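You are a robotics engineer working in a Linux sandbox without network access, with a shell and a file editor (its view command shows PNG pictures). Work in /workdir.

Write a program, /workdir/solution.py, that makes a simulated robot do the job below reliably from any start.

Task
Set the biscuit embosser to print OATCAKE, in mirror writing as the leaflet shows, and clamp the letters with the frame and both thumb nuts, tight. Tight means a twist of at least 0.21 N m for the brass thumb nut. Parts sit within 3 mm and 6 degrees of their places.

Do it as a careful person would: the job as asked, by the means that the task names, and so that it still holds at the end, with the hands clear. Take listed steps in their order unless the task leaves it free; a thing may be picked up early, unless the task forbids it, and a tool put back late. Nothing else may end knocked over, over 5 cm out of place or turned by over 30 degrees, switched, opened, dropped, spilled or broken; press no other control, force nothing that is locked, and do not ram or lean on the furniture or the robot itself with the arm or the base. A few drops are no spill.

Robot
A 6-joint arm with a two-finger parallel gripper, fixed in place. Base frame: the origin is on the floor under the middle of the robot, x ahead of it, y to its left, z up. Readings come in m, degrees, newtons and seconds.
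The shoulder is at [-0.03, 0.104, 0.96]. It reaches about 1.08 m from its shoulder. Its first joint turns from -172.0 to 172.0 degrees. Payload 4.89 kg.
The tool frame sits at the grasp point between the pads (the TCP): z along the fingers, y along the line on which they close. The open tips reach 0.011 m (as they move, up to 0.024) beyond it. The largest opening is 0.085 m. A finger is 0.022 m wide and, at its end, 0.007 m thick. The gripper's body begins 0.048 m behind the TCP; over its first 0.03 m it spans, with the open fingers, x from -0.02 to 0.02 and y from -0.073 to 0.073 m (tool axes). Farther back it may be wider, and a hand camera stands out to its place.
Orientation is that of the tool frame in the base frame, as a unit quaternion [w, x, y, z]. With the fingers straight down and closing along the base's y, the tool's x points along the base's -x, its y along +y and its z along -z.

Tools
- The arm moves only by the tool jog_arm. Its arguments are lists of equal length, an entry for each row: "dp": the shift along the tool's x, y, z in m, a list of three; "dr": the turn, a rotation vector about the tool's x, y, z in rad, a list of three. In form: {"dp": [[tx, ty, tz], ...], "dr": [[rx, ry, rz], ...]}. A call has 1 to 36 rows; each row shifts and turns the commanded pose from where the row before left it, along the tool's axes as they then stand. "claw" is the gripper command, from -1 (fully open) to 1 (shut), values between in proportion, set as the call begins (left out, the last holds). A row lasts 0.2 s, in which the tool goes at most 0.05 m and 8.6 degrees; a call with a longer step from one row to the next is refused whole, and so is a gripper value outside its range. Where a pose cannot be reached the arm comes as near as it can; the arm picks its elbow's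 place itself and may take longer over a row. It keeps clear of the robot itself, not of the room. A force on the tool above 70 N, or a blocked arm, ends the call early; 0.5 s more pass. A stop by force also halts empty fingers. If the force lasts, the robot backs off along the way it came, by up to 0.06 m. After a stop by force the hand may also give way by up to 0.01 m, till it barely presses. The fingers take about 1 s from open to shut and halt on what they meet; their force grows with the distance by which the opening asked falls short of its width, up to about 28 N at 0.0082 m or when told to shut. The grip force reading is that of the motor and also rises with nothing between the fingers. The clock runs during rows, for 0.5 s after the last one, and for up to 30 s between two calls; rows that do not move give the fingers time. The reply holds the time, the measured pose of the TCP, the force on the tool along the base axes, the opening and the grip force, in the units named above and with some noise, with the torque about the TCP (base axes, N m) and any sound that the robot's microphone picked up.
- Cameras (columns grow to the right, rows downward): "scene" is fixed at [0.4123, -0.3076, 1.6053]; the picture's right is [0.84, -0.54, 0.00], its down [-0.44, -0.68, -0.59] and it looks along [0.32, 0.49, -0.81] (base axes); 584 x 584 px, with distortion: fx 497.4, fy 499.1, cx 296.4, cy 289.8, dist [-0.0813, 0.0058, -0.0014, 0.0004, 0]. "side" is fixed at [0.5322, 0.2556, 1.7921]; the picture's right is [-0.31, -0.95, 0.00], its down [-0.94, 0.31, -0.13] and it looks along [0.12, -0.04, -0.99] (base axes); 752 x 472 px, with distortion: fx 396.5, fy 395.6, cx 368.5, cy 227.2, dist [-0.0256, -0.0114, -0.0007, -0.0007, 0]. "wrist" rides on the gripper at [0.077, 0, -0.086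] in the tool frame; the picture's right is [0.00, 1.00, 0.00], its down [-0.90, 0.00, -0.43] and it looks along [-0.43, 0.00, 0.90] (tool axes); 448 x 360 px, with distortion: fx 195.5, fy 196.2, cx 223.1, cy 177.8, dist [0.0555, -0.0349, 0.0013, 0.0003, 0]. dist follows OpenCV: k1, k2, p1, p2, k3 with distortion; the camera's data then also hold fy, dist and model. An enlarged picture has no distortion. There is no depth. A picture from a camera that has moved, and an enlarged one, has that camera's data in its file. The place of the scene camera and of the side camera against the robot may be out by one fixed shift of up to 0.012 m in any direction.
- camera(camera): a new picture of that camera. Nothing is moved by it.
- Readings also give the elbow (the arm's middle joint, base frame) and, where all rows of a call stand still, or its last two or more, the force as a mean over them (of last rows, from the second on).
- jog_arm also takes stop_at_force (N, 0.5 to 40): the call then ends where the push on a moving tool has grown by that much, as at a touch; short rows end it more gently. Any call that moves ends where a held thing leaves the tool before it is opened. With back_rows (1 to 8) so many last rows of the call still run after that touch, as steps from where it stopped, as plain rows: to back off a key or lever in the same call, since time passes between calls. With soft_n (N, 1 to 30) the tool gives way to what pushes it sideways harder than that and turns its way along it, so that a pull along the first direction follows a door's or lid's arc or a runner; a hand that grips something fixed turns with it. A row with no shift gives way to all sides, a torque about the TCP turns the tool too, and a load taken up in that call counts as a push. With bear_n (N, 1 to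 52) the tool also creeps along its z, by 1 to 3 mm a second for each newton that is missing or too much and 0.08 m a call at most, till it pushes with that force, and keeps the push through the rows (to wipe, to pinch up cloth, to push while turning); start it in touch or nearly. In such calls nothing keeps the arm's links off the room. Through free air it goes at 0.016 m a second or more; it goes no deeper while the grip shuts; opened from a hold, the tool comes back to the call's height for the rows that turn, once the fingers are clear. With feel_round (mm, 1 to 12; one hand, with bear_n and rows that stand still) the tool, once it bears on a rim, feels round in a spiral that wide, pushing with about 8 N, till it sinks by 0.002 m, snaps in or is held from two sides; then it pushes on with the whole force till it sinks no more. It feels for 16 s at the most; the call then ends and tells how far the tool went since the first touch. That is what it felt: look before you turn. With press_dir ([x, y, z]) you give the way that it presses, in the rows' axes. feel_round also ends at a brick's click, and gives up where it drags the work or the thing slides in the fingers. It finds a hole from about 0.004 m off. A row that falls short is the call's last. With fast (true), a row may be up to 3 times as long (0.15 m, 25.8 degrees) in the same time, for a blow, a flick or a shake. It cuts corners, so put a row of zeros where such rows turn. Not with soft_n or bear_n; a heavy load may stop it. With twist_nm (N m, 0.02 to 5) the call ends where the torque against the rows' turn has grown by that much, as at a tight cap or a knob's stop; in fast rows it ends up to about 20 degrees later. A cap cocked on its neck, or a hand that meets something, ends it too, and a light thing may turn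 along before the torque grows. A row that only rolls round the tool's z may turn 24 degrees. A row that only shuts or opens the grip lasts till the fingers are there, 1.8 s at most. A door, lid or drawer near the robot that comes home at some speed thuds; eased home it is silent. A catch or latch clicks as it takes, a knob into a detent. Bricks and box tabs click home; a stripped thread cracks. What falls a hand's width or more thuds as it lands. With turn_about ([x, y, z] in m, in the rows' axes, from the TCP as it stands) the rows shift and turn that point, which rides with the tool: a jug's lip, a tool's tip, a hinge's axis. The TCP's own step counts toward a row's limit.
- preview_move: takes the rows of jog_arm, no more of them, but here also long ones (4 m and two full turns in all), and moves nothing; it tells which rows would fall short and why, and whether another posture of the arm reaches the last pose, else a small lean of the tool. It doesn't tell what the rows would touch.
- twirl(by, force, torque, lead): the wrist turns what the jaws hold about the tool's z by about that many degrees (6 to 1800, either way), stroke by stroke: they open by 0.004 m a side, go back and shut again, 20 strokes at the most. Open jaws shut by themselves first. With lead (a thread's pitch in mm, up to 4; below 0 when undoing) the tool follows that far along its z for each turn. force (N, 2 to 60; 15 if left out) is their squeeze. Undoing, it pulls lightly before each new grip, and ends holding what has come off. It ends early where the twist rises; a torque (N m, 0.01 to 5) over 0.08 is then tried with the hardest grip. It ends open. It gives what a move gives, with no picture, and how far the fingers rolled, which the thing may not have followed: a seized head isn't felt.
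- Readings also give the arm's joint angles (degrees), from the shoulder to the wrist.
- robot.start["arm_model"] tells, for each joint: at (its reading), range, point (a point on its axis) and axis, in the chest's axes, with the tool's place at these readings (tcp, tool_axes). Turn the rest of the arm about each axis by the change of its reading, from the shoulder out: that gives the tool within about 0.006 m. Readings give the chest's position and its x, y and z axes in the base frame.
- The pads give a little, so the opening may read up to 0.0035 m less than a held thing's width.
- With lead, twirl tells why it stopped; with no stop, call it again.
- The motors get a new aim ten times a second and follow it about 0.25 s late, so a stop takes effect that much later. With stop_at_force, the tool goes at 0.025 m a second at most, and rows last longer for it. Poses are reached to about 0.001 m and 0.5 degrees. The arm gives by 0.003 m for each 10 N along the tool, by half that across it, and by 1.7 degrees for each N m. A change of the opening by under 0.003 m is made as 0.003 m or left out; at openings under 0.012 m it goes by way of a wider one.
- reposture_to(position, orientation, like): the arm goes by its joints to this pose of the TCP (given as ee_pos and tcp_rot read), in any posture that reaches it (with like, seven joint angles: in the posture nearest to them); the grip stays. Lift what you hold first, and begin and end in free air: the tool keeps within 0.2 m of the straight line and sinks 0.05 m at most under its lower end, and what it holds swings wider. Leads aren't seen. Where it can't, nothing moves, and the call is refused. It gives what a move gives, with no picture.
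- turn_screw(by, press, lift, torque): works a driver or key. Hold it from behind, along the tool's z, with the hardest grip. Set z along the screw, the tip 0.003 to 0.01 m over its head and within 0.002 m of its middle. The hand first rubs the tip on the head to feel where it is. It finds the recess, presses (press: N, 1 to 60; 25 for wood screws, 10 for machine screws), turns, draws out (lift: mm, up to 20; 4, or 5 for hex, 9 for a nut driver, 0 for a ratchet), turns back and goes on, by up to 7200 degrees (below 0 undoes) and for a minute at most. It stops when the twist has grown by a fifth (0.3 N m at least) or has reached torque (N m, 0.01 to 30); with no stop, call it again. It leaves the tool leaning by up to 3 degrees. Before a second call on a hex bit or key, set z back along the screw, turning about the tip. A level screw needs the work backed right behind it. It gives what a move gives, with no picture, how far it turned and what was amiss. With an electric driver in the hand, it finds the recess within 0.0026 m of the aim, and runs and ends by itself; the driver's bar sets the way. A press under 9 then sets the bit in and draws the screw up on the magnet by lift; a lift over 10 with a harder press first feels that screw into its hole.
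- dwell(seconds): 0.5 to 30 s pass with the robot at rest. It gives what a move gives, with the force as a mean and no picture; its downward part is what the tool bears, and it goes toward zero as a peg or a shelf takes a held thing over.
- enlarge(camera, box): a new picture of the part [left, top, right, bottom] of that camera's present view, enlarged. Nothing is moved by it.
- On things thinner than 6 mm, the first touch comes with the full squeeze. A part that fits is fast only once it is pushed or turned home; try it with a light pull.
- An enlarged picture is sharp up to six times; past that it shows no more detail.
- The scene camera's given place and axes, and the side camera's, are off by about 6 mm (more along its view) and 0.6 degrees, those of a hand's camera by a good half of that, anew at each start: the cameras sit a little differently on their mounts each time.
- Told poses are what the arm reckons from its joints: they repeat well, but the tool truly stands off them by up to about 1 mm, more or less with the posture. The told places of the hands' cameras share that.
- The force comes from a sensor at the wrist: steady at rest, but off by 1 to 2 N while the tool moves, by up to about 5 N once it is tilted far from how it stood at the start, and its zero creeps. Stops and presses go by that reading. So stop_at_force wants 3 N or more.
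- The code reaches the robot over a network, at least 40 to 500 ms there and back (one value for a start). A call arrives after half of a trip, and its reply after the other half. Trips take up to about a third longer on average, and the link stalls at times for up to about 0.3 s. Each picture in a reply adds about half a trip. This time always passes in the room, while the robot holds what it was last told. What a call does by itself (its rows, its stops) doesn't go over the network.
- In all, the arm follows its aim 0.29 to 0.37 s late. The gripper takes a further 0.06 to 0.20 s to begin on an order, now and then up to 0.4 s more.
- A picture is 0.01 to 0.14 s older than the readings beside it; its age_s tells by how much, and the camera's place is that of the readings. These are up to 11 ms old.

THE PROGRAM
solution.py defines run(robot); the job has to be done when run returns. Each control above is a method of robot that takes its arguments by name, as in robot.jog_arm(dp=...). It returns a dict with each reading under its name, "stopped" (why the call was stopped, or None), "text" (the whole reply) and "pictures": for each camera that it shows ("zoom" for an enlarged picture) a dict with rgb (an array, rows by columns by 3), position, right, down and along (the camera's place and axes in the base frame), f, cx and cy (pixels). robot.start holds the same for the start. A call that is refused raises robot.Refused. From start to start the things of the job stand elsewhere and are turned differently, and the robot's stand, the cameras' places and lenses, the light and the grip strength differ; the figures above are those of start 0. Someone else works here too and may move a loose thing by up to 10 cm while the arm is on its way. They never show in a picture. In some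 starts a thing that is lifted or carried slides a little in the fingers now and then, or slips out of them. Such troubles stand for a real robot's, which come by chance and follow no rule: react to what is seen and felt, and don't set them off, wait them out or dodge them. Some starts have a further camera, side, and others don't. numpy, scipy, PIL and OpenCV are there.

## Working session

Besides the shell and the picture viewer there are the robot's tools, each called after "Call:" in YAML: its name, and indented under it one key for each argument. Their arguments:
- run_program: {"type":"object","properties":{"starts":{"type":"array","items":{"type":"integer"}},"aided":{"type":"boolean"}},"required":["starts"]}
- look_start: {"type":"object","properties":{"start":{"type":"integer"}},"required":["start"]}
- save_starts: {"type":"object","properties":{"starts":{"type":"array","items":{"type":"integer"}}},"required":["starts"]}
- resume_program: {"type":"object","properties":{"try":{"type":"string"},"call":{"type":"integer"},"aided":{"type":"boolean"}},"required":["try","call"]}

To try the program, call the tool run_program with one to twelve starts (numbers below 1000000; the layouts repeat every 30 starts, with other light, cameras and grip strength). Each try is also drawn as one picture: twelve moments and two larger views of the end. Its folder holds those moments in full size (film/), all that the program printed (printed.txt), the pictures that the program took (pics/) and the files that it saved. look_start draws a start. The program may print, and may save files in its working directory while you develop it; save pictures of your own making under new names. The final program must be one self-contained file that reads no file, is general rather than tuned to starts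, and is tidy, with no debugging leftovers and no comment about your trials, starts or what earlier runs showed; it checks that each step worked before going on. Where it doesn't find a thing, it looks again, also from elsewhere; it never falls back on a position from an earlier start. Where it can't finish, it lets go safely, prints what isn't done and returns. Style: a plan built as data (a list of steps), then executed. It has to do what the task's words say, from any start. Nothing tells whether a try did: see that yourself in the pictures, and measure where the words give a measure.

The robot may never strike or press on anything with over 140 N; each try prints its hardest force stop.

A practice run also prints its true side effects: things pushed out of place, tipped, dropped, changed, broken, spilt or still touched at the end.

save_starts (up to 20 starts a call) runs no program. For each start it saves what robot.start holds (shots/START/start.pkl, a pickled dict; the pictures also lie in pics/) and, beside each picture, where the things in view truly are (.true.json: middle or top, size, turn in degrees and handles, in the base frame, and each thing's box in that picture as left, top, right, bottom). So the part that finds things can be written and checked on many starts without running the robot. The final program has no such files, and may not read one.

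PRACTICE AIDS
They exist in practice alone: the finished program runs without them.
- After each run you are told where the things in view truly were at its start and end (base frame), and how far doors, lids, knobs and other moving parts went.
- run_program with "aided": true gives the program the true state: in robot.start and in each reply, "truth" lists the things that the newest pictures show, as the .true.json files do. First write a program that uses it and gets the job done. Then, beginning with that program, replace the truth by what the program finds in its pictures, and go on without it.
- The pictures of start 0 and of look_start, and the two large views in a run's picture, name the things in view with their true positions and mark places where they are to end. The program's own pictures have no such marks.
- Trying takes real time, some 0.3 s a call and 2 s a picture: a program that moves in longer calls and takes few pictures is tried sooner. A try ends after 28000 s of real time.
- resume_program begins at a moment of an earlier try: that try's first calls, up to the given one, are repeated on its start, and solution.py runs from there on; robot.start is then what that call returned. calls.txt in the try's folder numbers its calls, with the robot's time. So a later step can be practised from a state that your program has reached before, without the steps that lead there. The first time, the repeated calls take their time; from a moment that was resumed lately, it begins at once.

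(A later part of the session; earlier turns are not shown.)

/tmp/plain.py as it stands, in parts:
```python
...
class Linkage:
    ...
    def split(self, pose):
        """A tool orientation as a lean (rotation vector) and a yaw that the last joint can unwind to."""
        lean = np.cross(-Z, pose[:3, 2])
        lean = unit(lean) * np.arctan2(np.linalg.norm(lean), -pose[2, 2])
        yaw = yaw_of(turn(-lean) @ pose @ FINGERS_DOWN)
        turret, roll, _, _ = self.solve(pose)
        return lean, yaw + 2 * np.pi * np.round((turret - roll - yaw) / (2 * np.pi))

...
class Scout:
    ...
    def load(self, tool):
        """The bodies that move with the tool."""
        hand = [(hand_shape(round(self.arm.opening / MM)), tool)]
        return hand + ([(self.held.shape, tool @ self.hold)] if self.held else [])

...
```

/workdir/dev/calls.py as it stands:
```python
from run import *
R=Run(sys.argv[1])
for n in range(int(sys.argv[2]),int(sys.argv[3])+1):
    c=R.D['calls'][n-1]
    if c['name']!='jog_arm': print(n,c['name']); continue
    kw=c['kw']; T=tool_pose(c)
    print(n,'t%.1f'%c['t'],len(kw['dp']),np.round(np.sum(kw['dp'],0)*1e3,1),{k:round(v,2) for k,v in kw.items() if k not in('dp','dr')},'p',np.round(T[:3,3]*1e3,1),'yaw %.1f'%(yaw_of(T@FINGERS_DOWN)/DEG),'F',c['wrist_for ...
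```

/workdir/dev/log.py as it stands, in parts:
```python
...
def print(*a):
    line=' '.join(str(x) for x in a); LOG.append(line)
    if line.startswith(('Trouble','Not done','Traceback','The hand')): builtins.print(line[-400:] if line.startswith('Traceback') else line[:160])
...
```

Call:
run_program:
  starts: [79,86,92,93,94,95,97,98,100,101,104,107]

```text
start 79: the program ran to its end; ended at 1140 s after 743 calls; force stops 0; side effects: none; picture: runs/026_start79/film.png
truly, at the start (base frame, m): embosser bed middle [0.765, 0.25, 0.774], turned -90.0 degrees; letter o block middle [0.855, 0.428, 0.766], turned 122.0 degrees; letter a block middle [0.841, -0.046, 0.766], turned 109.0 degrees; letter t block middle [0.738, 0.605, 0.765], turned 34.0 degrees; letter c block middle [0.83, 0.374, 0.766], turned 149.0 degrees; letter a block middle [0.613, -0.113, 0.766], turned -21.0 degrees; letter k block middle [0.532, 0.473, 0.755], turned 54.0 degrees; letter e block middle [0.829, -0.095, 0.766], turned 88.0 degrees; clamp frame middle [0.625, 0.25, 0.767], turned -90.0 degrees; brass thumb nut middle [0.657, 0.592, 0.758], turned 96.0 degrees; brass thumb nut middle [0.679, -0.002, 0.758], turned 25.0 degrees; letter l block middle [0.715, 0.05, 0.766], turned -81.0 degrees; blue prep board middle [0.735, 0.25, 0.752], turned -90.0 degrees
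truly, at the end (base frame, m): embosser bed middle [0.764, 0.25, 0.774], turned -90.0 degrees; letter o block middle [0.765, 0.173, 0.777], turned 90.0 degrees; letter a block middle [0.765, 0.199, 0.777], turned -90.0 degrees; letter t block middle [0.765, 0.225, 0.777], turned -90.0 degrees; letter c block middle [0.765, 0.25, 0.777], turned -90.0 degrees; letter a block middle [0.764, 0.277, 0.777], turned -90.0 degrees; letter k block middle [0.765, 0.303, 0.777], turned -90.0 degrees; letter e block middle [0.764, 0.328, 0.777], turned -90.0 degrees; clamp frame middle [0.765, 0.251, 0.775], turned -90.0 degrees; brass thumb nut middle [0.764, 0.362, 0.786], turned 108.0 degrees; brass thumb nut middle [0.765, 0.138, 0.786], turned -141.0 degrees; letter l block middle [0.715, 0.05, 0.766], turned -81.0 degrees; blue prep board middle [0.735, 0.25, 0.752], turned -90.0 degrees; embosser leaflet middle [1.009, 0.235, 0.873], turned -90.0 degrees
truly, parts that move: counter bell button slides from 0 (shut) to 4 (open) mm: -0 at the start, -0 to -0 on the way, -0 at the end
Trouble at 'set letter 7, E': the arm was stopped on its way (stopped in row 8: the held thing left the tool; the commanded pose is now the measured one)

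start 86: the program ran to its end; ended at 1401 s after 775 calls; force stops 0; side effects: none; picture: runs/026_start86/film.png
truly, at the start (base frame, m): embosser bed middle [0.739, 0.053, 0.774], turned -84.0 degrees; letter o block middle [0.816, 0.059, 0.766], turned -108.0 degrees; letter a block middle [0.886, -0.25, 0.766], turned -178.0 degrees; letter t block middle [0.73, 0.289, 0.765], turned 20.0 degrees; letter c block middle [0.865, -0.147, 0.766], turned -103.0 degrees; letter a block middle [0.599, -0.292, 0.766], turned -71.0 degrees; letter k block middle [0.567, 0.38, 0.765], turned -86.0 degrees; letter e block middle [0.719, -0.197, 0.766], turned -159.0 degrees; clamp frame middle [0.625, 0.05, 0.767], turned -90.0 degrees; brass thumb nut middle [0.68, 0.308, 0.758], turned 147.0 degrees; brass thumb nut middle [0.532, -0.045, 0.748], turned 111.0 degrees; letter l block middle [0.715, -0.15, 0.766], turned -81.0 degrees
truly, at the end (base frame, m): embosser bed middle [0.739, 0.053, 0.774], turned -84.0 degrees; letter o block middle [0.747, -0.025, 0.777], turned -85.0 degrees; letter a block middle [0.744, 0.001, 0.777], turned -84.0 degrees; letter t block middle [0.742, 0.028, 0.777], turned -84.0 degrees; letter c block middle [0.739, 0.054, 0.777], turned -84.0 degrees; letter a block middle [0.736, 0.079, 0.777], turned -84.0 degrees; letter k block middle [0.734, 0.105, 0.777], turned -84.0 degrees; letter e block middle [0.731, 0.131, 0.777], turned -84.0 degrees; clamp frame middle [0.739, 0.053, 0.775], turned -85.0 degrees; brass thumb nut middle [0.727, 0.165, 0.786], turned 176.0 degrees; brass thumb nut middle [0.75, -0.058, 0.786], turned -21.0 degrees; blue prep board middle [0.735, 0.05, 0.752], turned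 -90.0 degrees; letter l block middle [0.715, -0.15, 0.766], turned -81.0 degrees; embosser leaflet middle [1.01, 0.052, 0.873], turned -90.0 degrees
truly, parts that move: counter bell button slides from 0 (shut) to 4 (open) mm: -0 at the start, -0 to -0 on the way, -0 at the end; queue back button slides from 0 (shut) to 4 (open) mm: -0 at the start, -0 to -0 on the way, -0 at the end
Trouble at 'set letter 3, T': the T is not where it was

start 92: the program ran to its end; ended at 1355 s after 782 calls; force stops 0; side effects: none; picture: runs/026_start92/film.png
truly, at the start (base frame, m): embosser bed middle [0.816, 0.116, 0.774], turned -105.0 degrees; letter o block middle [0.76, 0.341, 0.766], turned 11.0 degrees; letter a block middle [0.792, -0.153, 0.766], turned 32.0 degrees; letter t block middle [0.929, 0.412, 0.765], turned -87.0 degrees; letter c block middle [0.931, 0.236, 0.766], turned 162.0 degrees; letter a block middle [0.603, 0.091, 0.756], turned 0.0 degrees; letter k block middle [0.635, 0.41, 0.765], turned -18.0 degrees; letter e block middle [0.899, -0.078, 0.766], turned -11.0 degrees; clamp frame middle [0.675, 0.15, 0.767], turned -90.0 degrees; brass thumb nut middle [0.585, 0.154, 0.748], turned 130.0 degrees; brass thumb nut middle [0.605, -0.161, 0.75], turned 26.0 degrees; letter l block middle [0.765, -0.05, 0.766], turned -81.0 degrees
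truly, at the end (base frame, m): embosser bed middle [0.816, 0.116, 0.774], turned -104.0 degrees; letter o block middle [0.796, 0.04, 0.777], turned 76.0 degrees; letter a block middle [0.822, 0.142, 0.777], turned -104.0 degrees; letter t block middle [0.809, 0.091, 0.777], turned -105.0 degrees; letter c block middle [0.816, 0.116, 0.777], turned -104.0 degrees; letter a block middle [0.803, 0.066, 0.777], turned -104.0 degrees; letter k block middle [0.829, 0.167, 0.777], turned -105.0 degrees; letter e block middle [0.835, 0.192, 0.777], turned -105.0 degrees; clamp frame middle [0.816, 0.116, 0.775], turned -105.0 degrees; brass thumb nut middle [0.788, 0.008, 0.786], turned 135.0 degrees; brass thumb nut middle [0.843, 0.225, 0.786], turned -103.0 degrees; letter l block middle [0.765, -0.05, 0.766], turned -81.0 degrees; blue prep board middle [0.785, 0.15, 0.752], turned -90.0 degrees; embosser leaflet middle [1.058, 0.15, 0.873], turned -90.0 degrees
truly, parts that move: ticket lever turns from 0 (shut) to 55 (open) degrees: -0 at the start, -0 to -0 on the way, -0 at the end; counter bell button slides from 0 (shut) to 4 (open) mm: -0 at the start, -0 to -0 on the way, -0 at the end

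start 93: the program ran to its end; ended at 1130 s after 751 calls; force stops 0; side effects: none; picture: runs/026_start93/film.png
truly, at the start (base frame, m): embosser bed middle [0.915, 0.1, 0.774], turned -90.0 degrees; letter o block middle [0.998, 0.196, 0.766], turned 52.0 degrees; letter a block middle [0.844, -0.221, 0.766], turned 64.0 degrees; letter t block middle [0.879, 0.417, 0.765], turned -81.0 degrees; letter c block middle [0.989, 0.005, 0.766], turned 4.0 degrees; letter a block middle [0.689, -0.197, 0.756], turned -88.0 degrees; letter k block middle [0.783, 0.372, 0.765], turned -62.0 degrees; letter e block middle [0.951, -0.123, 0.766], turned -129.0 degrees; clamp frame middle [0.775, 0.1, 0.767], turned -90.0 degrees; brass thumb nut middle [0.692, 0.317, 0.748], turned -78.0 degrees; brass thumb nut middle [0.676, -0.081, 0.748], turned -165.0 degrees; blue prep board middle [0.885, 0.1, 0.752], turned -90.0 degrees; letter l block middle [0.865, -0.1, 0.766], turned -81.0 degrees
truly, at the end (base frame, m): embosser bed middle [0.915, 0.1, 0.774], turned -90.0 degrees; letter o block middle [0.914, 0.021, 0.777], turned 89.0 degrees; letter a block middle [0.915, 0.048, 0.777], turned -91.0 degrees; letter t block middle [0.915, 0.074, 0.777], turned -90.0 degrees; letter c block middle [0.915, 0.1, 0.777], turned -90.0 degrees; letter a block middle [0.915, 0.126, 0.777], turned -91.0 degrees; letter k block middle [0.916, 0.152, 0.777], turned -91.0 degrees; letter e block middle [0.916, 0.177, 0.777], turned -90.0 degrees; clamp frame middle [0.915, 0.099, 0.775], turned -91.0 degrees; brass thumb nut middle [0.916, 0.212, 0.786], turned -52.0 degrees; brass thumb nut middle [0.914, -0.012, 0.786], turned 45.0 degrees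; letter l block middle [0.865, -0.1, 0.766], turned -81.0 degrees; blue prep board middle [0.885, 0.1, 0.752], turned -90.0 degrees; embosser leaflet middle [1.159, 0.09, 0.873], turned -90.0 degrees
truly, parts that move: next customer button slides from 0 (shut) to 4 (open) mm: -0 at the start, -0 to -0 on the way, -0 at the end

start 94: the program ran to its end; ended at 1345 s after 734 calls; force stops 0; side effects: none; picture: runs/026_start94/film.png
truly, at the start (base frame, m): embosser bed middle [0.93, 0.111, 0.774], turned 102.0 degrees; letter o block middle [0.961, 0.297, 0.766], turned -158.0 degrees; letter a block middle [0.9, -0.21, 0.766], turned 98.0 degrees; letter t block middle [0.856, 0.396, 0.765], turned 153.0 degrees; letter c block middle [0.955, -0.05, 0.766], turned -86.0 degrees; letter a block middle [0.842, 0.169, 0.766], turned -157.0 degrees; letter k block middle [0.81, 0.389, 0.765], turned -169.0 degrees; letter e block middle [1.037, -0.103, 0.766], turned -37.0 degrees; clamp frame middle [0.775, 0.15, 0.767], turned -90.0 degrees; brass thumb nut middle [0.717, 0.469, 0.758], turned -77.0 degrees; brass thumb nut middle [0.788, -0.193, 0.758], turned 28.0 degrees
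truly, at the end (base frame, m): embosser bed middle [0.93, 0.111, 0.774], turned 102.0 degrees; letter o block middle [0.947, 0.035, 0.777], turned -78.0 degrees; letter a block middle [0.925, 0.136, 0.777], turned -78.0 degrees; letter t block middle [0.936, 0.085, 0.777], turned -78.0 degrees; letter c block middle [0.93, 0.111, 0.777], turned -78.0 degrees; letter a block middle [0.941, 0.06, 0.777], turned -78.0 degrees; letter k block middle [0.919, 0.161, 0.777], turned -78.0 degrees; letter e block middle [0.914, 0.187, 0.777], turned -78.0 degrees; clamp frame middle [0.93, 0.111, 0.775], turned -78.0 degrees; brass thumb nut middle [0.906, 0.22, 0.786], turned -60.0 degrees; brass thumb nut middle [0.954, 0.001, 0.786], turned -88.0 degrees; letter l block middle [0.865, -0.05, 0.766], turned -81.0 degrees; blue prep board middle [0.885, 0.15, 0.752], turned -90.0 degrees; embosser leaflet middle [1.158, 0.15, 0.873], turned -90.0 degrees
truly, parts that move: counter bell button slides from 0 (shut) to 4 (open) mm: -0 at the start, -0 to -0 on the way, -0 at the end

start 95: the program ran to its end; ended at 1333 s after 778 calls; force stops 0; side effects: none; picture: runs/026_start95/film.png
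truly, at the start (base frame, m): embosser bed middle [0.865, 0.15, 0.774], turned -90.0 degrees; letter o block middle [0.925, 0.268, 0.766], turned 3.0 degrees; letter a block middle [0.848, -0.176, 0.766], turned -59.0 degrees; letter t block middle [0.807, 0.319, 0.765], turned -58.0 degrees; letter c block middle [0.95, 0.063, 0.766], turned -147.0 degrees; letter a block middle [0.784, -0.165, 0.766], turned -121.0 degrees; letter k block middle [0.64, 0.259, 0.755], turned 1.0 degrees; letter e block middle [0.911, -0.209, 0.766], turned 131.0 degrees; clamp frame middle [0.725, 0.15, 0.767], turned -90.0 degrees; brass thumb nut middle [0.722, 0.501, 0.758], turned -61.0 degrees; brass thumb nut middle [0.696, -0.093, 0.758], turned -114.0 degrees; lemon curd pot middle [0.475, -0.527, 0.763], turned -90.0 degrees; gooseberry pot middle [0.55, -0.527, 0.763], turned -90.0 degrees; raspberry pot middle [0.625, -0.527, 0.763], turned -90.0 degrees; plum pot middle [0.7, -0.527, 0.763], turned -90.0 degrees
truly, at the end (base frame, m): embosser bed middle [0.866, 0.151, 0.774], turned -90.0 degrees; letter o block middle [0.866, 0.072, 0.777], turned 90.0 degrees; letter a block middle [0.866, 0.099, 0.777], turned -90.0 degrees; letter t block middle [0.866, 0.125, 0.777], turned -90.0 degrees; letter c block middle [0.866, 0.15, 0.777], turned -90.0 degrees; letter a block middle [0.866, 0.176, 0.777], turned -90.0 degrees; letter k block middle [0.866, 0.203, 0.777], turned -90.0 degrees; letter e block middle [0.866, 0.228, 0.777], turned -90.0 degrees; clamp frame middle [0.866, 0.151, 0.775], turned -90.0 degrees; brass thumb nut middle [0.866, 0.263, 0.786], turned 150.0 degrees; brass thumb nut middle [0.866, 0.039, 0.786], turned 94.0 degrees; letter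 l block middle [0.815, -0.05, 0.766], turned -81.0 degrees; blue prep board middle [0.835, 0.15, 0.752], turned -90.0 degrees; embosser leaflet middle [1.108, 0.15, 0.873], turned -90.0 degrees
truly, parts that move: counter bell button slides from 0 (shut) to 4 (open) mm: -0 at the start, -0 to -0 on the way, -0 at the end; next customer button slides from 0 (shut) to 4 (open) mm: -0 at the start, -0 to -0 on the way, -0 at the end
Trouble at 'put the right nut on its stud': the arm was stopped on its way (stopped in row 5: the held thing left the tool; the commanded pose is now the measur
Trouble at 'put the left nut on its stud': the nut has slipped from the fingers
Trouble at 'put the left nut on its stud': the nut has slipped from the fingers
Trouble at 'put the left nut on its stud': the nut has slipped from the fingers

start 97: the program ran to its end; ended at 1129 s after 726 calls; force stops 0; side effects: none; picture: runs/026_start97/film.png
truly, at the start (base frame, m): embosser bed middle [0.844, 0.179, 0.774], turned 73.0 degrees; letter o block middle [0.958, 0.172, 0.766], turned 127.0 degrees; letter a block middle [0.977, -0.084, 0.766], turned 100.0 degrees; letter t block middle [0.807, 0.408, 0.765], turned 80.0 degrees; letter c block middle [0.964, -0.019, 0.766], turned 119.0 degrees; letter a block middle [0.63, -0.002, 0.756], turned 52.0 degrees; letter k block middle [0.634, 0.466, 0.751], turned -125.0 degrees; letter e block middle [0.956, -0.143, 0.766], turned 107.0 degrees; clamp frame middle [0.725, 0.2, 0.767], turned -90.0 degrees; brass thumb nut middle [0.695, 0.535, 0.758], turned -147.0 degrees; brass thumb nut middle [0.773, -0.09, 0.758], turned -19.0 degrees
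truly, at the end (base frame, m): embosser bed middle [0.843, 0.179, 0.774], turned 72.0 degrees; letter o block middle [0.82, 0.105, 0.777], turned 72.0 degrees; letter a block middle [0.852, 0.203, 0.777], turned -108.0 degrees; letter t block middle [0.836, 0.154, 0.777], turned -108.0 degrees; letter c block middle [0.844, 0.179, 0.777], turned -108.0 degrees; letter a block middle [0.828, 0.129, 0.777], turned -108.0 degrees; letter k block middle [0.859, 0.228, 0.777], turned -108.0 degrees; letter e block middle [0.868, 0.253, 0.777], turned -108.0 degrees; clamp frame middle [0.843, 0.178, 0.775], turned -108.0 degrees; brass thumb nut middle [0.878, 0.285, 0.786], turned -157.0 degrees; brass thumb nut middle [0.809, 0.072, 0.786], turned -179.0 degrees; letter l block middle [0.815, 0.0, 0.766], turned -81.0 degrees; blue prep board middle [0.835, 0.2, 0.752], turned -90.0 degrees; embosser leaflet middle [1.11, 0.212, 0.873], turned -90.0 degrees
truly, parts that move: ticket lever turns from 0 (shut) to 55 (open) degrees: -0 at the start, -0 to -0 on the way, -0 at the end; counter bell button slides from 0 (shut) to 4 (open) mm: -0 at the start, -0 to -0 on the way, -0 at the end; next customer button slides from 0 (shut) to 4 (open) mm: -0 at the start, -0 to -0 on the way, -0 at the end

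start 98: the program ran to its end; ended at 1675 s after 855 calls; force stops 0; side effects: none; picture: runs/026_start98/film.png
truly, at the start (base frame, m): embosser bed middle [0.865, 0.15, 0.774], turned -90.0 degrees; letter o block middle [0.939, 0.36, 0.766], turned 123.0 degrees; letter a block middle [0.989, -0.133, 0.766], turned 23.0 degrees; letter t block middle [0.797, 0.376, 0.765], turned 101.0 degrees; letter c block middle [0.952, 0.037, 0.766], turned -115.0 degrees; letter a block middle [0.639, 0.138, 0.751], turned -22.0 degrees; letter k block middle [0.67, 0.334, 0.765], turned -138.0 degrees; letter e block middle [0.858, -0.18, 0.766], turned -12.0 degrees; clamp frame middle [0.725, 0.15, 0.767], turned -90.0 degrees; brass thumb nut middle [0.654, 0.247, 0.75], turned 96.0 degrees; brass thumb nut middle [0.685, -0.165, 0.758], turned -132.0 degrees
truly, at the end (base frame, m): embosser bed middle [0.865, 0.15, 0.774], turned -90.0 degrees; letter o block middle [0.865, 0.073, 0.777], turned 89.0 degrees; letter a block middle [0.865, 0.099, 0.777], turned -90.0 degrees; letter t block middle [0.865, 0.125, 0.777], turned -90.0 degrees; letter c block middle [0.866, 0.15, 0.777], turned -90.0 degrees; letter a block middle [0.866, 0.176, 0.777], turned -90.0 degrees; letter k block middle [0.866, 0.202, 0.777], turned -90.0 degrees; letter e block middle [0.866, 0.229, 0.777], turned -91.0 degrees; clamp frame middle [0.865, 0.151, 0.775], turned -91.0 degrees; brass thumb nut middle [0.866, 0.262, 0.786], turned 130.0 degrees; brass thumb nut middle [0.864, 0.038, 0.786], turned 78.0 degrees; letter l block middle [0.815, -0.05, 0.766], turned -81.0 degrees; blue prep board middle [0.835, 0.15, 0.752], turned -90.0 degrees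; embosser leaflet middle [1.108, 0.15, 0.873], turned -90.0 degrees
truly, parts that move: ticket lever turns from 0 (shut) to 55 (open) degrees: -0 at the start, -0 to -0 on the way, -0 at the end; queue back button slides from 0 (shut) to 4 (open) mm: -0 at the start, -0 to -0 on the way, -0 at the end

start 100: the program ran to its end; ended at 1056 s after 700 calls; force stops 0; side effects: none; picture: runs/026_start100/film.png
truly, at the start (base frame, m): embosser bed middle [0.815, 0.15, 0.774], turned -90.0 degrees; letter o block middle [0.925, 0.231, 0.766], turned -47.0 degrees; letter a block middle [0.751, 0.009, 0.766], turned 22.0 degrees; letter t block middle [0.863, 0.469, 0.765], turned 30.0 degrees; letter c block middle [0.883, 0.169, 0.766], turned -6.0 degrees; letter a block middle [0.711, -0.123, 0.766], turned -69.0 degrees; letter k block middle [0.572, 0.463, 0.751], turned 168.0 degrees; letter e block middle [0.939, -0.147, 0.766], turned 7.0 degrees; clamp frame middle [0.675, 0.15, 0.767], turned -90.0 degrees; brass thumb nut middle [0.599, 0.153, 0.754], turned 105.0 degrees; brass thumb nut middle [0.585, 0.006, 0.748], turned 55.0 degrees; letter l block middle [0.765, -0.05, 0.766], turned -81.0 degrees; blue prep board middle [0.785, 0.15, 0.752], turned -90.0 degrees
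truly, at the end (base frame, m): embosser bed middle [0.814, 0.15, 0.774], turned -90.0 degrees; letter o block middle [0.814, 0.072, 0.777], turned -90.0 degrees; letter a block middle [0.814, 0.098, 0.777], turned -90.0 degrees; letter t block middle [0.814, 0.124, 0.777], turned -90.0 degrees; letter c block middle [0.814, 0.15, 0.777], turned -90.0 degrees; letter a block middle [0.814, 0.176, 0.777], turned -90.0 degrees; letter k block middle [0.814, 0.202, 0.777], turned -90.0 degrees; letter e block middle [0.814, 0.228, 0.777], turned -90.0 degrees; clamp frame middle [0.814, 0.15, 0.775], turned -90.0 degrees; brass thumb nut middle [0.814, 0.262, 0.786], turned -53.0 degrees; brass thumb nut middle [0.814, 0.038, 0.786], turned -89.0 degrees; letter l block middle [0.765, -0.05, 0.766], turned -81.0 degrees; blue prep board middle [0.785, 0.15, 0.752], turned -90.0 degrees; embosser leaflet middle [1.059, 0.151, 0.873], turned -90.0 degrees
truly, parts that move: counter bell button slides from 0 (shut) to 4 (open) mm: -0 at the start, -0 to -0 on the way, -0 at the end

start 101: the program ran to its end; ended at 1129 s after 713 calls; force stops 0; side effects: none; picture: runs/026_start101/film.png
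truly, at the start (base frame, m): embosser bed middle [0.912, 0.165, 0.774], turned -90.0 degrees; letter o block middle [0.972, 0.24, 0.766], turned -172.0 degrees; letter a block middle [0.845, 0.073, 0.766], turned 151.0 degrees; letter t block middle [0.846, 0.322, 0.765], turned -66.0 degrees; letter c block middle [0.981, 0.059, 0.766], turned -59.0 degrees; letter a block middle [0.727, -0.106, 0.766], turned -73.0 degrees; letter k block middle [0.789, 0.446, 0.765], turned -95.0 degrees; letter e block middle [1.035, -0.14, 0.766], turned 117.0 degrees; clamp frame middle [0.772, 0.165, 0.767], turned -90.0 degrees; brass thumb nut middle [0.693, 0.194, 0.748], turned 161.0 degrees; brass thumb nut middle [0.812, -0.145, 0.758], turned -170.0 degrees; letter l block middle [0.863, -0.035, 0.766], turned -81.0 degrees
truly, at the end (base frame, m): embosser bed middle [0.912, 0.165, 0.774], turned -90.0 degrees; letter o block middle [0.912, 0.087, 0.777], turned 90.0 degrees; letter a block middle [0.912, 0.113, 0.777], turned -90.0 degrees; letter t block middle [0.912, 0.14, 0.777], turned -90.0 degrees; letter c block middle [0.912, 0.166, 0.777], turned -90.0 degrees; letter a block middle [0.912, 0.192, 0.777], turned -90.0 degrees; letter k block middle [0.912, 0.217, 0.777], turned -90.0 degrees; letter e block middle [0.912, 0.243, 0.777], turned -90.0 degrees; clamp frame middle [0.912, 0.166, 0.775], turned -91.0 degrees; brass thumb nut middle [0.912, 0.277, 0.786], turned -174.0 degrees; brass thumb nut middle [0.911, 0.053, 0.786], turned 56.0 degrees; letter l block middle [0.863, -0.035, 0.766], turned -81.0 degrees; blue prep board middle [0.882, 0.165, 0.752], turned -90.0 degrees; embosser leaflet middle [1.158, 0.15, 0.873], turned -90.0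 degrees
truly, parts that move: counter bell button slides from 0 (shut) to 4 (open) mm: -0 at the start, -0 to -0 on the way, -0 at the end

start 104: the program ran to its end; ended at 1347 s after 807 calls; force stops 0; side effects: none; picture: runs/026_start104/film.png
truly, at the start (base frame, m): embosser bed middle [0.947, 0.213, 0.774], turned -83.0 degrees; letter o block middle [0.91, 0.396, 0.766], turned 102.0 degrees; letter a block middle [0.898, -0.01, 0.766], turned 175.0 degrees; letter t block middle [0.85, 0.529, 0.765], turned 27.0 degrees; letter c block middle [0.854, 0.138, 0.766], turned -74.0 degrees; letter a block middle [0.679, -0.073, 0.766], turned -100.0 degrees; letter k block middle [0.652, 0.167, 0.761], turned -54.0 degrees; letter e block middle [0.858, -0.101, 0.766], turned 154.0 degrees; clamp frame middle [0.725, 0.25, 0.767], turned -90.0 degrees; brass thumb nut middle [0.657, 0.423, 0.753], turned -105.0 degrees; brass thumb nut middle [0.657, 0.004, 0.753], turned -36.0 degrees; letter l block middle [0.815, 0.05, 0.766], turned -81.0 degrees
truly, at the end (base frame, m): embosser bed middle [0.919, 0.206, 0.774], turned -79.0 degrees; letter o block middle [0.934, 0.129, 0.777], turned 100.0 degrees; letter a block middle [0.929, 0.155, 0.777], turned -80.0 degrees; letter t block middle [0.924, 0.181, 0.777], turned -80.0 degrees; letter c block middle [0.919, 0.207, 0.777], turned -80.0 degrees; letter a block middle [0.915, 0.232, 0.777], turned -80.0 degrees; letter k block middle [0.91, 0.258, 0.777], turned -79.0 degrees; letter e block middle [0.905, 0.283, 0.777], turned -80.0 degrees; clamp frame middle [0.919, 0.207, 0.775], turned -80.0 degrees; brass thumb nut middle [0.899, 0.316, 0.786], turned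 -101.0 degrees; brass thumb nut middle [0.939, 0.096, 0.786], turned -168.0 degrees; letter l block middle [0.815, 0.05, 0.766], turned -81.0 degrees; blue prep board middle [0.835, 0.25, 0.752], turned -90.0 degrees; embosser leaflet middle [1.108, 0.25, 0.873], turned -90.0 degrees
truly, parts that move: counter bell button slides from 0 (shut) to 4 (open) mm: -0 at the start, -0 to -0 on the way, -0 at the end; next customer button slides from 0 (shut) to 4 (open) mm: -0 at the start, -0 to -0 on the way, -0 at the end
Trouble at 'set letter 7, E': the E is not where it was

start 107: the program ran to its end; ended at 979 s after 655 calls; force stops 0; side effects: none; picture: runs/026_start107/film.png
truly, at the start (base frame, m): embosser bed middle [0.815, 0.15, 0.774], turned -90.0 degrees; letter o block middle [0.773, 0.365, 0.766], turned -37.0 degrees; letter a block middle [0.893, -0.17, 0.766], turned -102.0 degrees; letter t block middle [0.75, 0.444, 0.765], turned -132.0 degrees; letter c block middle [0.914, 0.146, 0.766], turned -74.0 degrees; letter a block middle [0.712, -0.202, 0.766], turned -83.0 degrees; letter k block middle [0.59, 0.027, 0.755], turned 127.0 degrees; letter e block middle [0.818, -0.204, 0.766], turned 122.0 degrees; clamp frame middle [0.675, 0.15, 0.767], turned -90.0 degrees; brass thumb nut middle [0.578, 0.342, 0.748], turned -90.0 degrees; brass thumb nut middle [0.651, -0.137, 0.758], turned 156.0 degrees; blue prep board middle [0.785, 0.15, 0.752], turned -90.0 degrees
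truly, at the end (base frame, m): embosser bed middle [0.814, 0.15, 0.774], turned -90.0 degrees; letter o block middle [0.814, 0.072, 0.777], turned -90.0 degrees; letter a block middle [0.814, 0.099, 0.777], turned -90.0 degrees; letter t block middle [0.814, 0.124, 0.777], turned -90.0 degrees; letter c block middle [0.814, 0.15, 0.777], turned -91.0 degrees; letter a block middle [0.814, 0.177, 0.777], turned -90.0 degrees; letter k block middle [0.814, 0.202, 0.777], turned -90.0 degrees; letter e block middle [0.814, 0.228, 0.777], turned -90.0 degrees; clamp frame middle [0.814, 0.151, 0.775], turned -90.0 degrees; brass thumb nut middle [0.815, 0.262, 0.786], turned -2.0 degrees; brass thumb nut middle [0.814, 0.038, 0.786], turned 95.0 degrees; letter l block middle [0.765, -0.05, 0.766], turned -81.0 degrees; blue prep board middle [0.785, 0.15, 0.752], turned -90.0 degrees; embosser leaflet middle [1.058, 0.15, 0.873], turned -90.0 degrees
Trouble at 'set letter 6, K': the fingers did not close on the K as they should
```

Call:
look_start:
  start: 94

```text
t: 0.0
ee_pos: [0.3176, 0.3118, 1.0303]
tcp_rot: [0.0, 0.0, 1.0, 0.0]
wrist_force: [0.0, 0.0, 0.0]
ft_torque: [0.0, 0.0, 0.0]
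gripper_width: 0.0851
gripper_force: 0.1
joint angles: [31.1, -13.2, 0.0, 118.2, 105.0, 90.0, 31.1]
elbow: [-0.0271, -0.0441, 1.3741]
chest position: [-0.0, -0.0001, 0.9601]
chest axes: [[1.0, -0.0002, 0.0], [0.0002, 1.0, 0.0], [0.0, 0.0, 1.0]]
pictures: runs/027_start94/pics/000_scene.png, runs/027_start94/pics/000_wrist.png, runs/027_start94/pics/000_side.png
```

```bash
cd /workdir/dev && cat tq.py && for s in 79 86 92 93 94 95 97 98 100 101 104 107; do python3 tq.py 026_start$s | cut -c1-220; done
```

```text
from run import *
import re
R=Run(sys.argv[1]); L=open(R.dir+'/log.txt').read().split('\n')
marks=[(int(l.split()[0][1:]),l) for l in L if ' tighten ' in l or 'check_result' in l or 'touch_down' in l]
for (a,l),(b,_) in zip(marks,marks[1:]):
    out=[]
    for n in range(a,b):
        c=R.D['calls'][n]
        if c['name']!='jog_arm': continue
        kw=c['kw']; roll=sum(r[2] for r in kw['dr'])/DEG; yaw=yaw_of(tool_pose(c)@FINGERS_DOWN)/DEG
        if 'twist_nm' in kw: out.append('G%s%.0f'%('!' if c['stopped'] else '',100*c['ft_torque'][2]))
        elif len(kw['dr'])==3 and 'claw' not in kw and min(abs(roll-2),abs(roll-5))<0.01: out.append('%.0f'%(100*c['ft_torque'][2]))
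        elif kw.get('claw')==1: out.append('|' if abs(roll)<1 else 'back%.0f'%(100*c['ft_torque'][2]))
    print(l,' '.join(out))
#486 t751 v109 touch_down -1 | G6 | G6 | G4 | G6 | G6 | G6 | G6 | G5 | G4 | G6 | G6 | G13 | G!-5 13 15 17 19 19 back-2 back-1
#567 t886 v111 tighten 1 0.15 | G6 | G7 | G5 | G6 | G6 | G6 | G6 | G8 | G9 | G11 | G!-8 8 10 10 8 10 12 11 | G!-12 16 17 17 20 22
#646 t1011 v113 tighten -1 0.15 | G!-14 20 22
#659 t1027 v115 tighten 1 0.36 | 24 25 27 27 27 26 25 22 22 20 19 16 14 12 11 7 6 2 -6 -6 9 24 29 37 26 29 36 | -6 -7 17 28 36 38 37
#706 t1089 v117 tighten -1 0.36 | 0 -4 7 22 24 27 26 28 29 33 30 32 34 32 34 39 38
#527 t965 v124 touch_down -1 | G2 | G2 | G3 | G3 | G2 | G0 | G2 | G2 | G2 | G0 | G3 | G1 | G!-7 5 6 | G!-7 8 10 13 13 back-5 back-5
#614 t1127 v126 tighten 1 0.15 | G2 | G1 | G0 | G2 | G2 | G3 | G1 | G2 | G4 | G5 | G!-7 5 | G!-10 5 7 9 7 8 11 12 13 17 | 3 -8 8 19 20
#700 t1285 v128 tighten -1 0.15 | G!-16 11 7 13 18 18
#716 t1309 v130 tighten 1 0.36 | 19 13 6 3 -1 -6 -16 -6 16 28 25 28 33 34 35 37
#741 t1347 v132 tighten -1 0.36 | 22 22 22 24 27 26 30 35 37 34 37 36 37 40
#485 t860 v100 touch_down -1 | G3 | G2 | G4 | G4 | G4 | G2 | G4 | G3 | G3 | G2 | G2 | G!-7 8 10 | G!-12 15 16 back-5 back-3
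#566 t1008 v102 tighten 1 0.15 | G1 | G4 | G4 | G3 | G2 | G3 | G1 | G4 | G5 | G!-8 5 | G!-11 10 10 10 10 9 15 13 | G!-18 14 18
#644 t1148 v104 tighten -1 0.15 | G!-13 10 11 15 12 16 14 17 17
#663 t1175 v106 tighten 1 0.36 | 5 2 -2 -3 -10 -11 7 20 30 29 29 32 30 37 36 37 30 30 29 29 24 25 22 24 21 17 15 | 24 24 21 20 18 16 13 11 5 3 0 -3 -5 -9 -1 19 36 38 35 30 29 32 29 25 22 24 19 | 27 27
#736 t1281 v108 tighten -1 0.36 | 19 19 16 16 15 13 10 12 9 5 2 -2 -6 -12 -4 16 28 28 30 29 29 28 28 28 40 38
#526 t804 v107 touch_down -1 | G2 | G0 | G0 | G-1 | G0 | G-1 | G-1 | G1 | G!-9 5 9 | G!-11 12 12 back-7 back-7
#592 t909 v109 tighten 1 0.15 | G1 | G0 | G-1 | G-1 | G1 | G2 | G7 | G!-13 2 3 4 4 4 7 6 | G!-18 7 -6 7 13 10 13 13
#658 t1009 v111 tighten -1 0.15 | G!-16 13 9 10 7 14 18
#675 t1030 v113 tighten 1 0.36 | 21 24 32 29 34 28 34 33 37 38
#694 t1054 v115 tighten -1 0.36 | 20 19 19 19 25 25 28 31 32 31 29 23 25 20 16 16 14 9 4 2 -6 12 28 30 27 32 31 | -6 -8 9 22 34 39
#490 t923 v105 touch_down -1 | G6 | G4 | G5 | G5 | G5 | G1 | G5 | G6 | G8 | G!-6 11 13 17 17 back-2 back-2
#555 t1045 v107 tighten 1 0.15 | G5 | G6 | G7 | G7 | G6 | G6 | G6 | G6 | G9 | G11 | G!-8 9 9 9 13 14 | G!-11 13 15 16 16 19 22
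#633 t1187 v109 tighten -1 0.15 | G!-13 19 15 20 19
#648 t1209 v111 tighten 1 0.36 | 25 30 29 31 35 33 37 33 32 33 30 32 27 26 24 21 19 19 16 14 11 8 5 2 -1 -7 -2 | 3 0 -7 -8 9 24 37 38 41
#697 t1285 v113 tighten -1 0.36 | 7 4 3 -3 -7 6 22 24 26 32 29 31 32 32 34 40 40
#580 t1005 v148 touch_down -1 | G3 | G3 | G3 | G1 | G1 | G3 | G3 | G!-4 9 11 | G!9 16 16 back-4 back-1
#641 t1112 v150 tighten 1 0.15 | G3 | G4 | G2 | G0 | G1 | G2 | G4 | G6 | G!-9 8 6 8 8 9 11 13 11 13 18 | 20
#707 t1224 v152 tighten -1 0.15 | G!7 16 14 15 17
#722 t1245 v154 tighten 1 0.36 | 25 26 30 26 32 31 34 39 39
#740 t1271 v156 tighten -1 0.36 | 3 -4 -11 7 18 21 28 24 29 26 34 31 37 28 37 28 41 38
#489 t779 v102 touch_down -1 | G6 | G7 | G4 | G5 | G6 | G5 | G5 | G6 | G3 | G!-3 12 | G!-6 17 16 back-2 back-2
#559 t893 v104 tighten 1 0.15 | G5 | G5 | G6 | G5 | G6 | G5 | G7 | G9 | G!-5 9 8 10 11 10 13 13 | G!-12 17 17
#625 t995 v106 tighten -1 0.15 | G!-11 12 14 15 15 15 18 17
#643 t1018 v108 tighten 1 0.36 | 2 -1 8 24 27 27 26 29 25 26 28 33 39 38 37 39 42
#669 t1051 v110 tighten -1 0.36 | 25 24 25 27 23 21 22 24 20 25 18 17 16 13 13 8 6 0 -1 17 24 31 39 36 26 29 37 | -1 -3 13 28 40 40
#541 t1106 v118 touch_down -1 | G2 | G2 | G4 | G2 | G2 | G3 | G4 | G!-7 6 0 12 | G!-12 15 16 back-3 back-3
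#603 t1229 v120 tighten 1 0.15 | G3 | G3 | G0 | G1 | G2 | G6 | G10 | G!-10 6 7 8 7 9 9 9 12 14 | G!0 21 24
#666 t1350 v122 tighten -1 0.15 | G!-14 13 13 13 15 13 16 15
#684 t1380 v124 tighten 1 0.36 | 0 18 33 32 34 34 31 27 29 26 25 24 20 22 19 19 20 15 14 10 10 9 4 3 -3 -5 11 | 4 4 -4 -3 17 32 31 34 28 34 30 26 27 25 24 21 20 18 18 17 16 14 10 8 6 5 1 | 5 9 4 3 -2 -5 13 34 36 36 28
#766 t1520 v126 tighten -1 0.36 | 18 20 21 15 16 14 14 14 10 9 4 1 -3 -1 15 24 25 27 28 37 26 28 36 29 40 35 33 | 15 28 31 30 33 24 30 28 29 27 26 24 21 21 19 19 18 15 13 8 10 6 5 -2 -3 7 22 | 2 -2 -1 17 30 36 39
#492 t762 v106 touch_down -1 | G2 | G2 | G0 | G2 | G3 | G5 | G!-4 6 9 13 | G!-8 15 16 back-4 back-3
#549 t848 v108 tighten 1 0.15 | G1 | G3 | G5 | G1 | G2 | G5 | G6 | G!-6 6 6 6 7 7 0 12 11 12 | G!-13 8 7 15 11 15 21
#616 t946 v110 tighten -1 0.15 | G!-10 10 9 12 10 14 11 18 23
#635 t970 v112 tighten 1 0.36 | 26 27 27 26 28 33 32 29 30 29 29 22 21 16 17 10 8 -3 -6 16 31 36 35 38 39
#669 t1012 v114 tighten -1 0.36 | 27 28 33 35 36 35 38 35 35 42 42
#495 t800 v106 touch_down -1 | G4 | G5 | G3 | G3 | G4 | G3 | G4 | G6 | G!-7 11 12 15 17 back-4 back-3
#555 t901 v108 tighten 1 0.15 | G5 | G4 | G5 | G4 | G4 | G2 | G7 | G11 | G!-4 8 7 8 7 9 7 11 11 11 14 | G!-18 15 6 18 17
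#626 t1012 v110 tighten -1 0.15 | G!-14 15 15 17 19
#641 t1032 v112 tighten 1 0.36 | 25 27 18 27 25 23 17 15 14 10 -4 9 21 29 33 34 30 31 40 40
#670 t1070 v114 tighten -1 0.36 | -4 -7 15 21 24 18 23 29 27 24 35 34 37 35 30 31 34 39 33 40 32 40 47
#605 t1036 v155 touch_down -1 | G2 | G2 | G2 | G1 | G2 | G2 | G3 | G!-9 9 9 12 15 | 14 back-6 back-4
#665 t1136 v157 tighten 1 0.15 | G1 | G2 | G2 | G2 | G2 | G3 | G3 | G9 | G!-11 7 9 9 6 8 7 8 -5 10 13 | G!-15 -4 11 8 12 15 12 19 21
#740 t1254 v159 tighten -1 0.15 | G!-17 14 14 17 18
#755 t1274 v161 tighten 1 0.36 | 30 25 32 32 41 34 36 39 39
#773 t1298 v163 tighten -1 0.36 | -4 -4 20 30 27 27 21 31 29 40 27 32 38 39
#470 t706 v106 touch_down -1 | G3 | G2 | G3 | G1 | G1 | G3 | G2 | G1 | G2 | G2 | G!-41 35 32 back-14 back-3
#538 t813 v108 tighten 1 0.15 | G2 | G2 | G2 | G0 | G0 | G1 | G1 | G2 | G4 | G!-9 4 4 4 | G!-9 6 9 27 52
#607 t918 v110 tighten -1 0.15 | G!-38 44 45
#620 t934 v112 tighten 1 0.36 | 58 83
#631 t948 v114 tighten -1 0.36 | -9 10 35 48
```

```bash
cd /workdir/dev && python3 calls.py 026_start107 520 538 | cut -c1-200;  python3 calls.py 026_start107 598 645 | cut -c1-200; python3 - <<'EOF'
from run import *
for d in sorted(glob.glob('/workdir/runs/026_*/dev.pkl')):
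    C=pickle.load(open(d,'rb'))['calls']
    g=[c['gripper_force'] for c in C if c['name']=='jog_arm' and c['kw'].get('claw')==1]
    print(d.split('/')[-2],np.round(np.percentile(g,[10,50,90]),1))
EOF
```

```text
520 t785.9 4 [0. 0. 0.] {'claw': 0.15} p [815.1 262.4 810.5] yaw 116.2 F [-0.9, -1.0, 1.2] T [0.12, -0.15, 0.0] w 0.036  []
521 t786.9 2 [0. 0. 0.] {} p [815.1 262.5 810.7] yaw 116.2 F [-1.3, -1.2, 1.6] T [0.15, -0.2, 0.0] w 0.036  []
522 t788.0 2 [0. 0. 0.] {} p [815.1 262.5 810.7] yaw 116.2 F [-1.1, -0.8, 1.3] T [0.11, -0.17, 0.01] w 0.036  []
523 t789.3 1 [0. 0. 0.] {'claw': 1.0} p [814.8 262.3 810.8] yaw 116.2 F [-2.0, -2.0, 1.5] T [0.18, -0.07, -0.02] w 0.0296  []
524 t792.1 11 [0. 0. 0.] {'twist_nm': 0.11} p [815.  262.2 810.6] yaw 62.4 F [-0.9, -1.9, 1.0] T [0.25, -0.16, 0.02] w 0.0296  []
525 t794.0 4 [0. 0. 0.] {'claw': 0.15} p [815.  262.4 810.7] yaw 116.4 F [-1.1, -0.6, 1.0] T [0.09, -0.18, 0.0] w 0.0356  []
526 t795.0 2 [0. 0. 0.] {} p [815.  262.4 810.7] yaw 116.4 F [-1.3, -0.8, 0.9] T [0.1, -0.19, 0.0] w 0.0356  []
527 t796.1 2 [0. 0. 0.] {} p [815.  262.4 810.7] yaw 116.4 F [-0.8, -0.8, 0.9] T [0.11, -0.13, 0.0] w 0.0356  []
528 t797.4 1 [0. 0. 0.] {'claw': 1.0} p [814.9 262.3 810.8] yaw 116.4 F [-0.9, -0.9, 0.8] T [0.08, -0.06, 0.01] w 0.03  []
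529 t798.4 11 [0. 0. 0.] {'twist_nm': 0.11} p [814.9 262.3 810.8] yaw 115.5 F [-0.9, -1.1, 1.3] T [0.2, -0.11, -0.41] w 0.03 stopped in row 3: the torque g []
530 t799.6 3 [0. 0. 0.] {} p [814.9 262.4 810.8] yaw 112.2 F [-0.4, -1.3, 1.4] T [0.16, -0.22, 0.35] w 0.03  []
531 t800.9 3 [0. 0. 0.] {} p [814.9 262.4 810.8] yaw 109.9 F [0.2, -0.7, 0.9] T [0.06, -0.05, 0.32] w 0.03  []
532 t802.2 2 [0. 0. 0.] {'claw': 0.15} p [814.9 262.4 810.8] yaw 117.3 F [-1.4, -0.9, 1.1] T [0.13, -0.2, 0.0] w 0.036  []
533 t803.0 1 [ 0.2 -0.1  0. ] {} p [814.8 262.3 810.9] yaw 117.3 F [-1.1, -1.1, 1.6] T [0.14, -0.17, 0.01] w 0.036  []
534 t804.5 4 [0. 0. 0.] {'claw': 0.15} p [814.8 262.4 810.7] yaw 63.3 F [-1.0, -1.0, 0.7] T [0.15, -0.15, -0.01] w 0.036  []
535 t807.0 7 [0. 0. 0.] {'claw': 1.0} p [814.4 262.2 810.9] yaw 117.3 F [-1.5, -2.0, 1.1] T [0.38, -0.06, -0.14] w 0.0276  []
536 t808.8 4 [0. 0. 0.] {'claw': 0.15} p [814.4 262.2 810.9] yaw 63.0 F [-1.7, -1.5, 0.7] T [0.2, -0.24, -0.01] w 0.036  []
537 t811.3 7 [0. 0. 0.] {'claw': 1.0} p [814.5 262.1 811.2] yaw 117.3 F [-1.6, -1.2, 1.2] T [0.16, -0.21, -0.03] w 0.0279  []
538 t812.7 2 [0. 0. 0.] {'claw': 0.15} p [814.4 262.2 811.2] yaw 117.3 F [-1.4, -0.9, 1.1] T [0.13, -0.2, 0.0] w 0.036  []
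598 t907.9 2 [0. 0. 0.] {} p [814.1  37.7 810.8] yaw 117.1 F [-0.8, -1.4, 0.9] T [0.2, -0.13, -0.01] w 0.0364  []
599 t908.9 2 [0. 0. 0.] {} p [814.1  37.7 810.8] yaw 117.1 F [-1.0, -1.2, 0.7] T [0.17, -0.16, -0.01] w 0.0364  []
600 t910.2 1 [0. 0. 0.] {'claw': 1.0} p [814.2  37.7 810.9] yaw 117.1 F [-0.8, -0.7, 1.8] T [0.17, -0.24, -0.01] w 0.0296  []
601 t911.3 11 [0. 0. 0.] {'twist_nm': 0.11} p [814.2  37.7 810.9] yaw 116.0 F [-1.1, -1.6, 1.4] T [0.23, -0.2, -0.09] w 0.0296 stopped in row 3: the torque g []
602 t912.5 3 [0. 0. 0.] {} p [814.2  37.7 810.9] yaw 111.2 F [-0.9, -1.1, 1.8] T [0.12, -0.12, 0.06] w 0.0296  []
603 t913.8 3 [0. 0. 0.] {} p [814.2  37.7 810.9] yaw 106.1 F [-0.7, -1.7, 2.1] T [0.24, -0.07, 0.09] w 0.0296  []
604 t915.1 3 [0. 0. 0.] {} p [814.1  37.7 810.9] yaw 101.8 F [-1.9, -2.2, 1.0] T [0.28, -0.25, 0.27] w 0.0296  []
605 t916.3 3 [0. 0. 0.] {} p [814.1  37.7 810.9] yaw 100.1 F [-1.7, -2.1, 1.5] T [0.26, -0.23, 0.52] w 0.0296  []
606 t917.6 2 [0. 0. 0.] {'claw': 0.15} p [814.2  37.7 810.9] yaw 117.5 F [-0.7, -1.2, 1.3] T [0.16, -0.09, -0.01] w 0.0356  []
607 t918.4 1 [-0.3 -0.   0.2] {} p [814.2  37.7 811. ] yaw 117.5 F [-0.6, -1.2, 1.6] T [0.16, -0.08, -0.02] w 0.0356  []
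608 t920.9 9 [-200.4 -102.2  -35. ] {'claw': 0.15} p [813.  263.3 845.3] yaw 117.5 F [-1.0, -2.0, 1.7] T [0.28, -0.16, -0.02] w 0.0356  []
609 enlarge
610 enlarge
611 t923.1 3 [ 1.8 -0.7 14.5] {} p [814.2 261.5 830.8] yaw 116.9 F [-1.6, -1.6, 1.7] T [0.22, -0.24, 0.0] w 0.0356  []
612 t924.9 6 [-0.3 -0.4 20. ] {'stop_at_force': 6} p [815.1 262.1 811. ] yaw 116.9 F [-0.5, -1.4, 1.5] T [0.18, -0.08, 0.0] w 0.0356  []
613 t926.0 2 [0. 0. 0.] {} p [815.1 262.1 811.3] yaw 116.9 F [-0.5, -1.3, 1.4] T [0.16, -0.07, 0.0] w 0.0356  []
614 t927.0 2 [0. 0. 0.] {} p [815.1 262.1 811.2] yaw 116.9 F [-0.6, -1.6, 1.1] T [0.21, -0.09, -0.01] w 0.0356  []
615 t928.3 1 [0. 0. 0.] {'claw': 1.0} p [814.7 261.7 811.3] yaw 116.9 F [-4.3, -4.0, 3.6] T [0.25, -0.15, 0.04] w 0.0279  []
616 t929.4 11 [0. 0. 0.] {'twist_nm': 0.11} p [814.6 261.7 811.3] yaw 116.2 F [-1.0, -1.8, 1.4] T [0.23, -0.12, -0.38] w 0.0276 stopped in row 3: the torque g []
617 t930.6 3 [0. 0. 0.] {} p [814.6 261.8 811.3] yaw 112.7 F [-2.1, -2.2, 1.8] T [0.28, -0.4, 0.44] w 0.0279  []
618 t931.9 3 [0. 0. 0.] {} p [814.6 261.8 811.3] yaw 110.7 F [-0.3, -1.2, 1.4] T [0.27, -0.12, 0.45] w 0.0279  []
619 t933.1 2 [0. 0. 0.] {'claw': 0.15} p [814.6 261.7 811.2] yaw 117.8 F [-1.5, -1.3, 1.4] T [0.19, -0.22, -0.01] w 0.036  []
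620 t934.0 1 [-0.3  0.   0.5] {} p [814.6 261.8 811.3] yaw 117.7 F [-1.2, -1.3, 1.7] T [0.18, -0.18, 0.0] w 0.036  []
621 t936.5 9 [200.  102.7 -35. ] {'claw': 0.15} p [816.4  37.1 845.8] yaw 117.7 F [-0.5, -1.3, 0.9] T [0.18, -0.07, -0.01] w 0.036  []
622 enlarge
623 enlarge
624 t938.7 3 [-1.7  1.9 15.1] {} p [813.9  38.6 830.5] yaw 116.8 F [-1.4, -1.1, 1.4] T [0.17, -0.21, 0.0] w 0.036  []
625 t940.3 5 [ 0.7  0.3 19.8] {'stop_at_force': 6} p [813.1  37.6 810.3] yaw 117.3 F [-0.7, -2.7, 2.0] T [0.37, -0.12, 0.0] w 0.036  []
626 t941.4 2 [0. 0. 0.] {} p [813.2  37.7 810.4] yaw 117.3 F [-0.9, -2.1, 1.7] T [0.29, -0.15, 0.0] w 0.036  []
627 t942.4 2 [0. 0. 0.] {} p [813.2  37.7 810.4] yaw 117.3 F [-0.9, -2.1, 1.4] T [0.28, -0.14, 0.0] w 0.036  []
628 t943.7 1 [0. 0. 0.] {'claw': 1.0} p [813.5  37.9 810.6] yaw 117.3 F [0.5, -0.6, 2.0] T [0.23, -0.21, 0.0] w 0.0276  []
629 t945.0 3 [0. 0. 0.] {} p [813.5  38.1 810.6] yaw 116.2 F [-1.0, -1.7, 1.8] T [0.28, -0.24, 0.58] w 0.0279  []
630 t946.2 3 [0. 0. 0.] {} p [813.8  38.  810.8] yaw 114.6 F [-0.6, -1.9, 1.5] T [0.25, -0.07, 0.83] w 0.0279  []
631 t947.5 2 [0. 0. 0.] {'claw': 0.15} p [813.8  37.9 810.8] yaw 117.2 F [-1.3, -1.8, 0.5] T [0.26, -0.2, -0.02] w 0.0364  []
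632 t950.1 9 [-200.2 -102.7  -35. ] {'claw': 0.15} p [813.5 262.6 846.6] yaw 117.1 F [-0.7, -1.8, 1.5] T [0.26, -0.11, -0.01] w 0.0364  []
633 enlarge
634 enlarge
635 t952.1 3 [ 1.4 -0.7 15.8] {} p [814.6 261.1 830.7] yaw 117.1 F [-1.2, -2.2, 1.1] T [0.3, -0.17, -0.01] w 0.0364  []
636 t953.8 5 [-0.5 -0.4 20. ] {'stop_at_force': 6} p [815.3 262.3 810.3] yaw 116.7 F [-0.9, -1.8, 1.3] T [0.23, -0.14, -0.01] w 0.0364  []
637 t954.9 2 [0. 0. 0.] {} p [815.3 262.2 810.5] yaw 116.7 F [-1.0, -1.4, 1.7] T [0.18, -0.14, -0.01] w 0.0364  []
638 t955.9 2 [0. 0. 0.] {} p [815.3 262.2 810.5] yaw 116.7 F [-1.1, -1.6, 1.5] T [0.21, -0.16, -0.01] w 0.0364  []
639 t957.2 1 [0. 0. 0.] {'claw': 1.0} p [814.7 261.9 810.5] yaw 116.5 F [-4.3, -3.0, 2.4] T [0.26, -0.21, -0.1] w 0.0283  []
640 t958.4 3 [0. 0. 0.] {} p [814.7 261.9 810.5] yaw 114.8 F [-0.1, -1.2, 1.2] T [0.17, -0.18, -0.09] w 0.0279  []
641 t959.7 3 [0. 0. 0.] {} p [814.8 261.8 810.5] yaw 113.1 F [-2.1, -3.7, 1.9] T [0.09, 0.08, 0.1] w 0.0279  []
642 t961.0 3 [0. 0. 0.] {} p [814.9 261.9 810.4] yaw 111.3 F [-4.0, -4.2, 2.1] T [0.23, -0.15, 0.35] w 0.0276  []
643 t962.2 3 [0. 0. 0.] {} p [814.7 262.  810.4] yaw 109.5 F [-1.9, -1.4, 1.6] T [0.19, -0.39, 0.48] w 0.0279  []
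644 t963.5 2 [0. 0. 0.] {'claw': 0.15} p [814.7 262.  810.4] yaw 116.8 F [-0.9, -0.9, 1.6] T [0.13, -0.13, 0.01] w 0.036  []
645 t964.9 4 [  0.  -0. -35.] {'claw': 0.15} p [814.7 262.1 845.9] yaw 116.7 F [-0.5, -1.1, 1.1] T [0.16, -0.1, -0.03] w 0.036  []
026_start100 [39.4 39.8 40.1]
026_start101 [43.3 43.8 44.1]
026_start104 [41.4 41.8 42.1]
026_start107 [41.4 41.9 42.3]
026_start79 [25.5 25.8 26.1]
026_start86 [43.4 43.8 44.2]
026_start92 [25.3 25.8 26.2]
026_start93 [39.5 39.7 40.1]
026_start94 [26.4 26.8 27.1]
026_start95 [43.5 43.8 44.3]
026_start97 [23.6 24.  24.3]
026_start98 [20.4 20.7 21.1]
```

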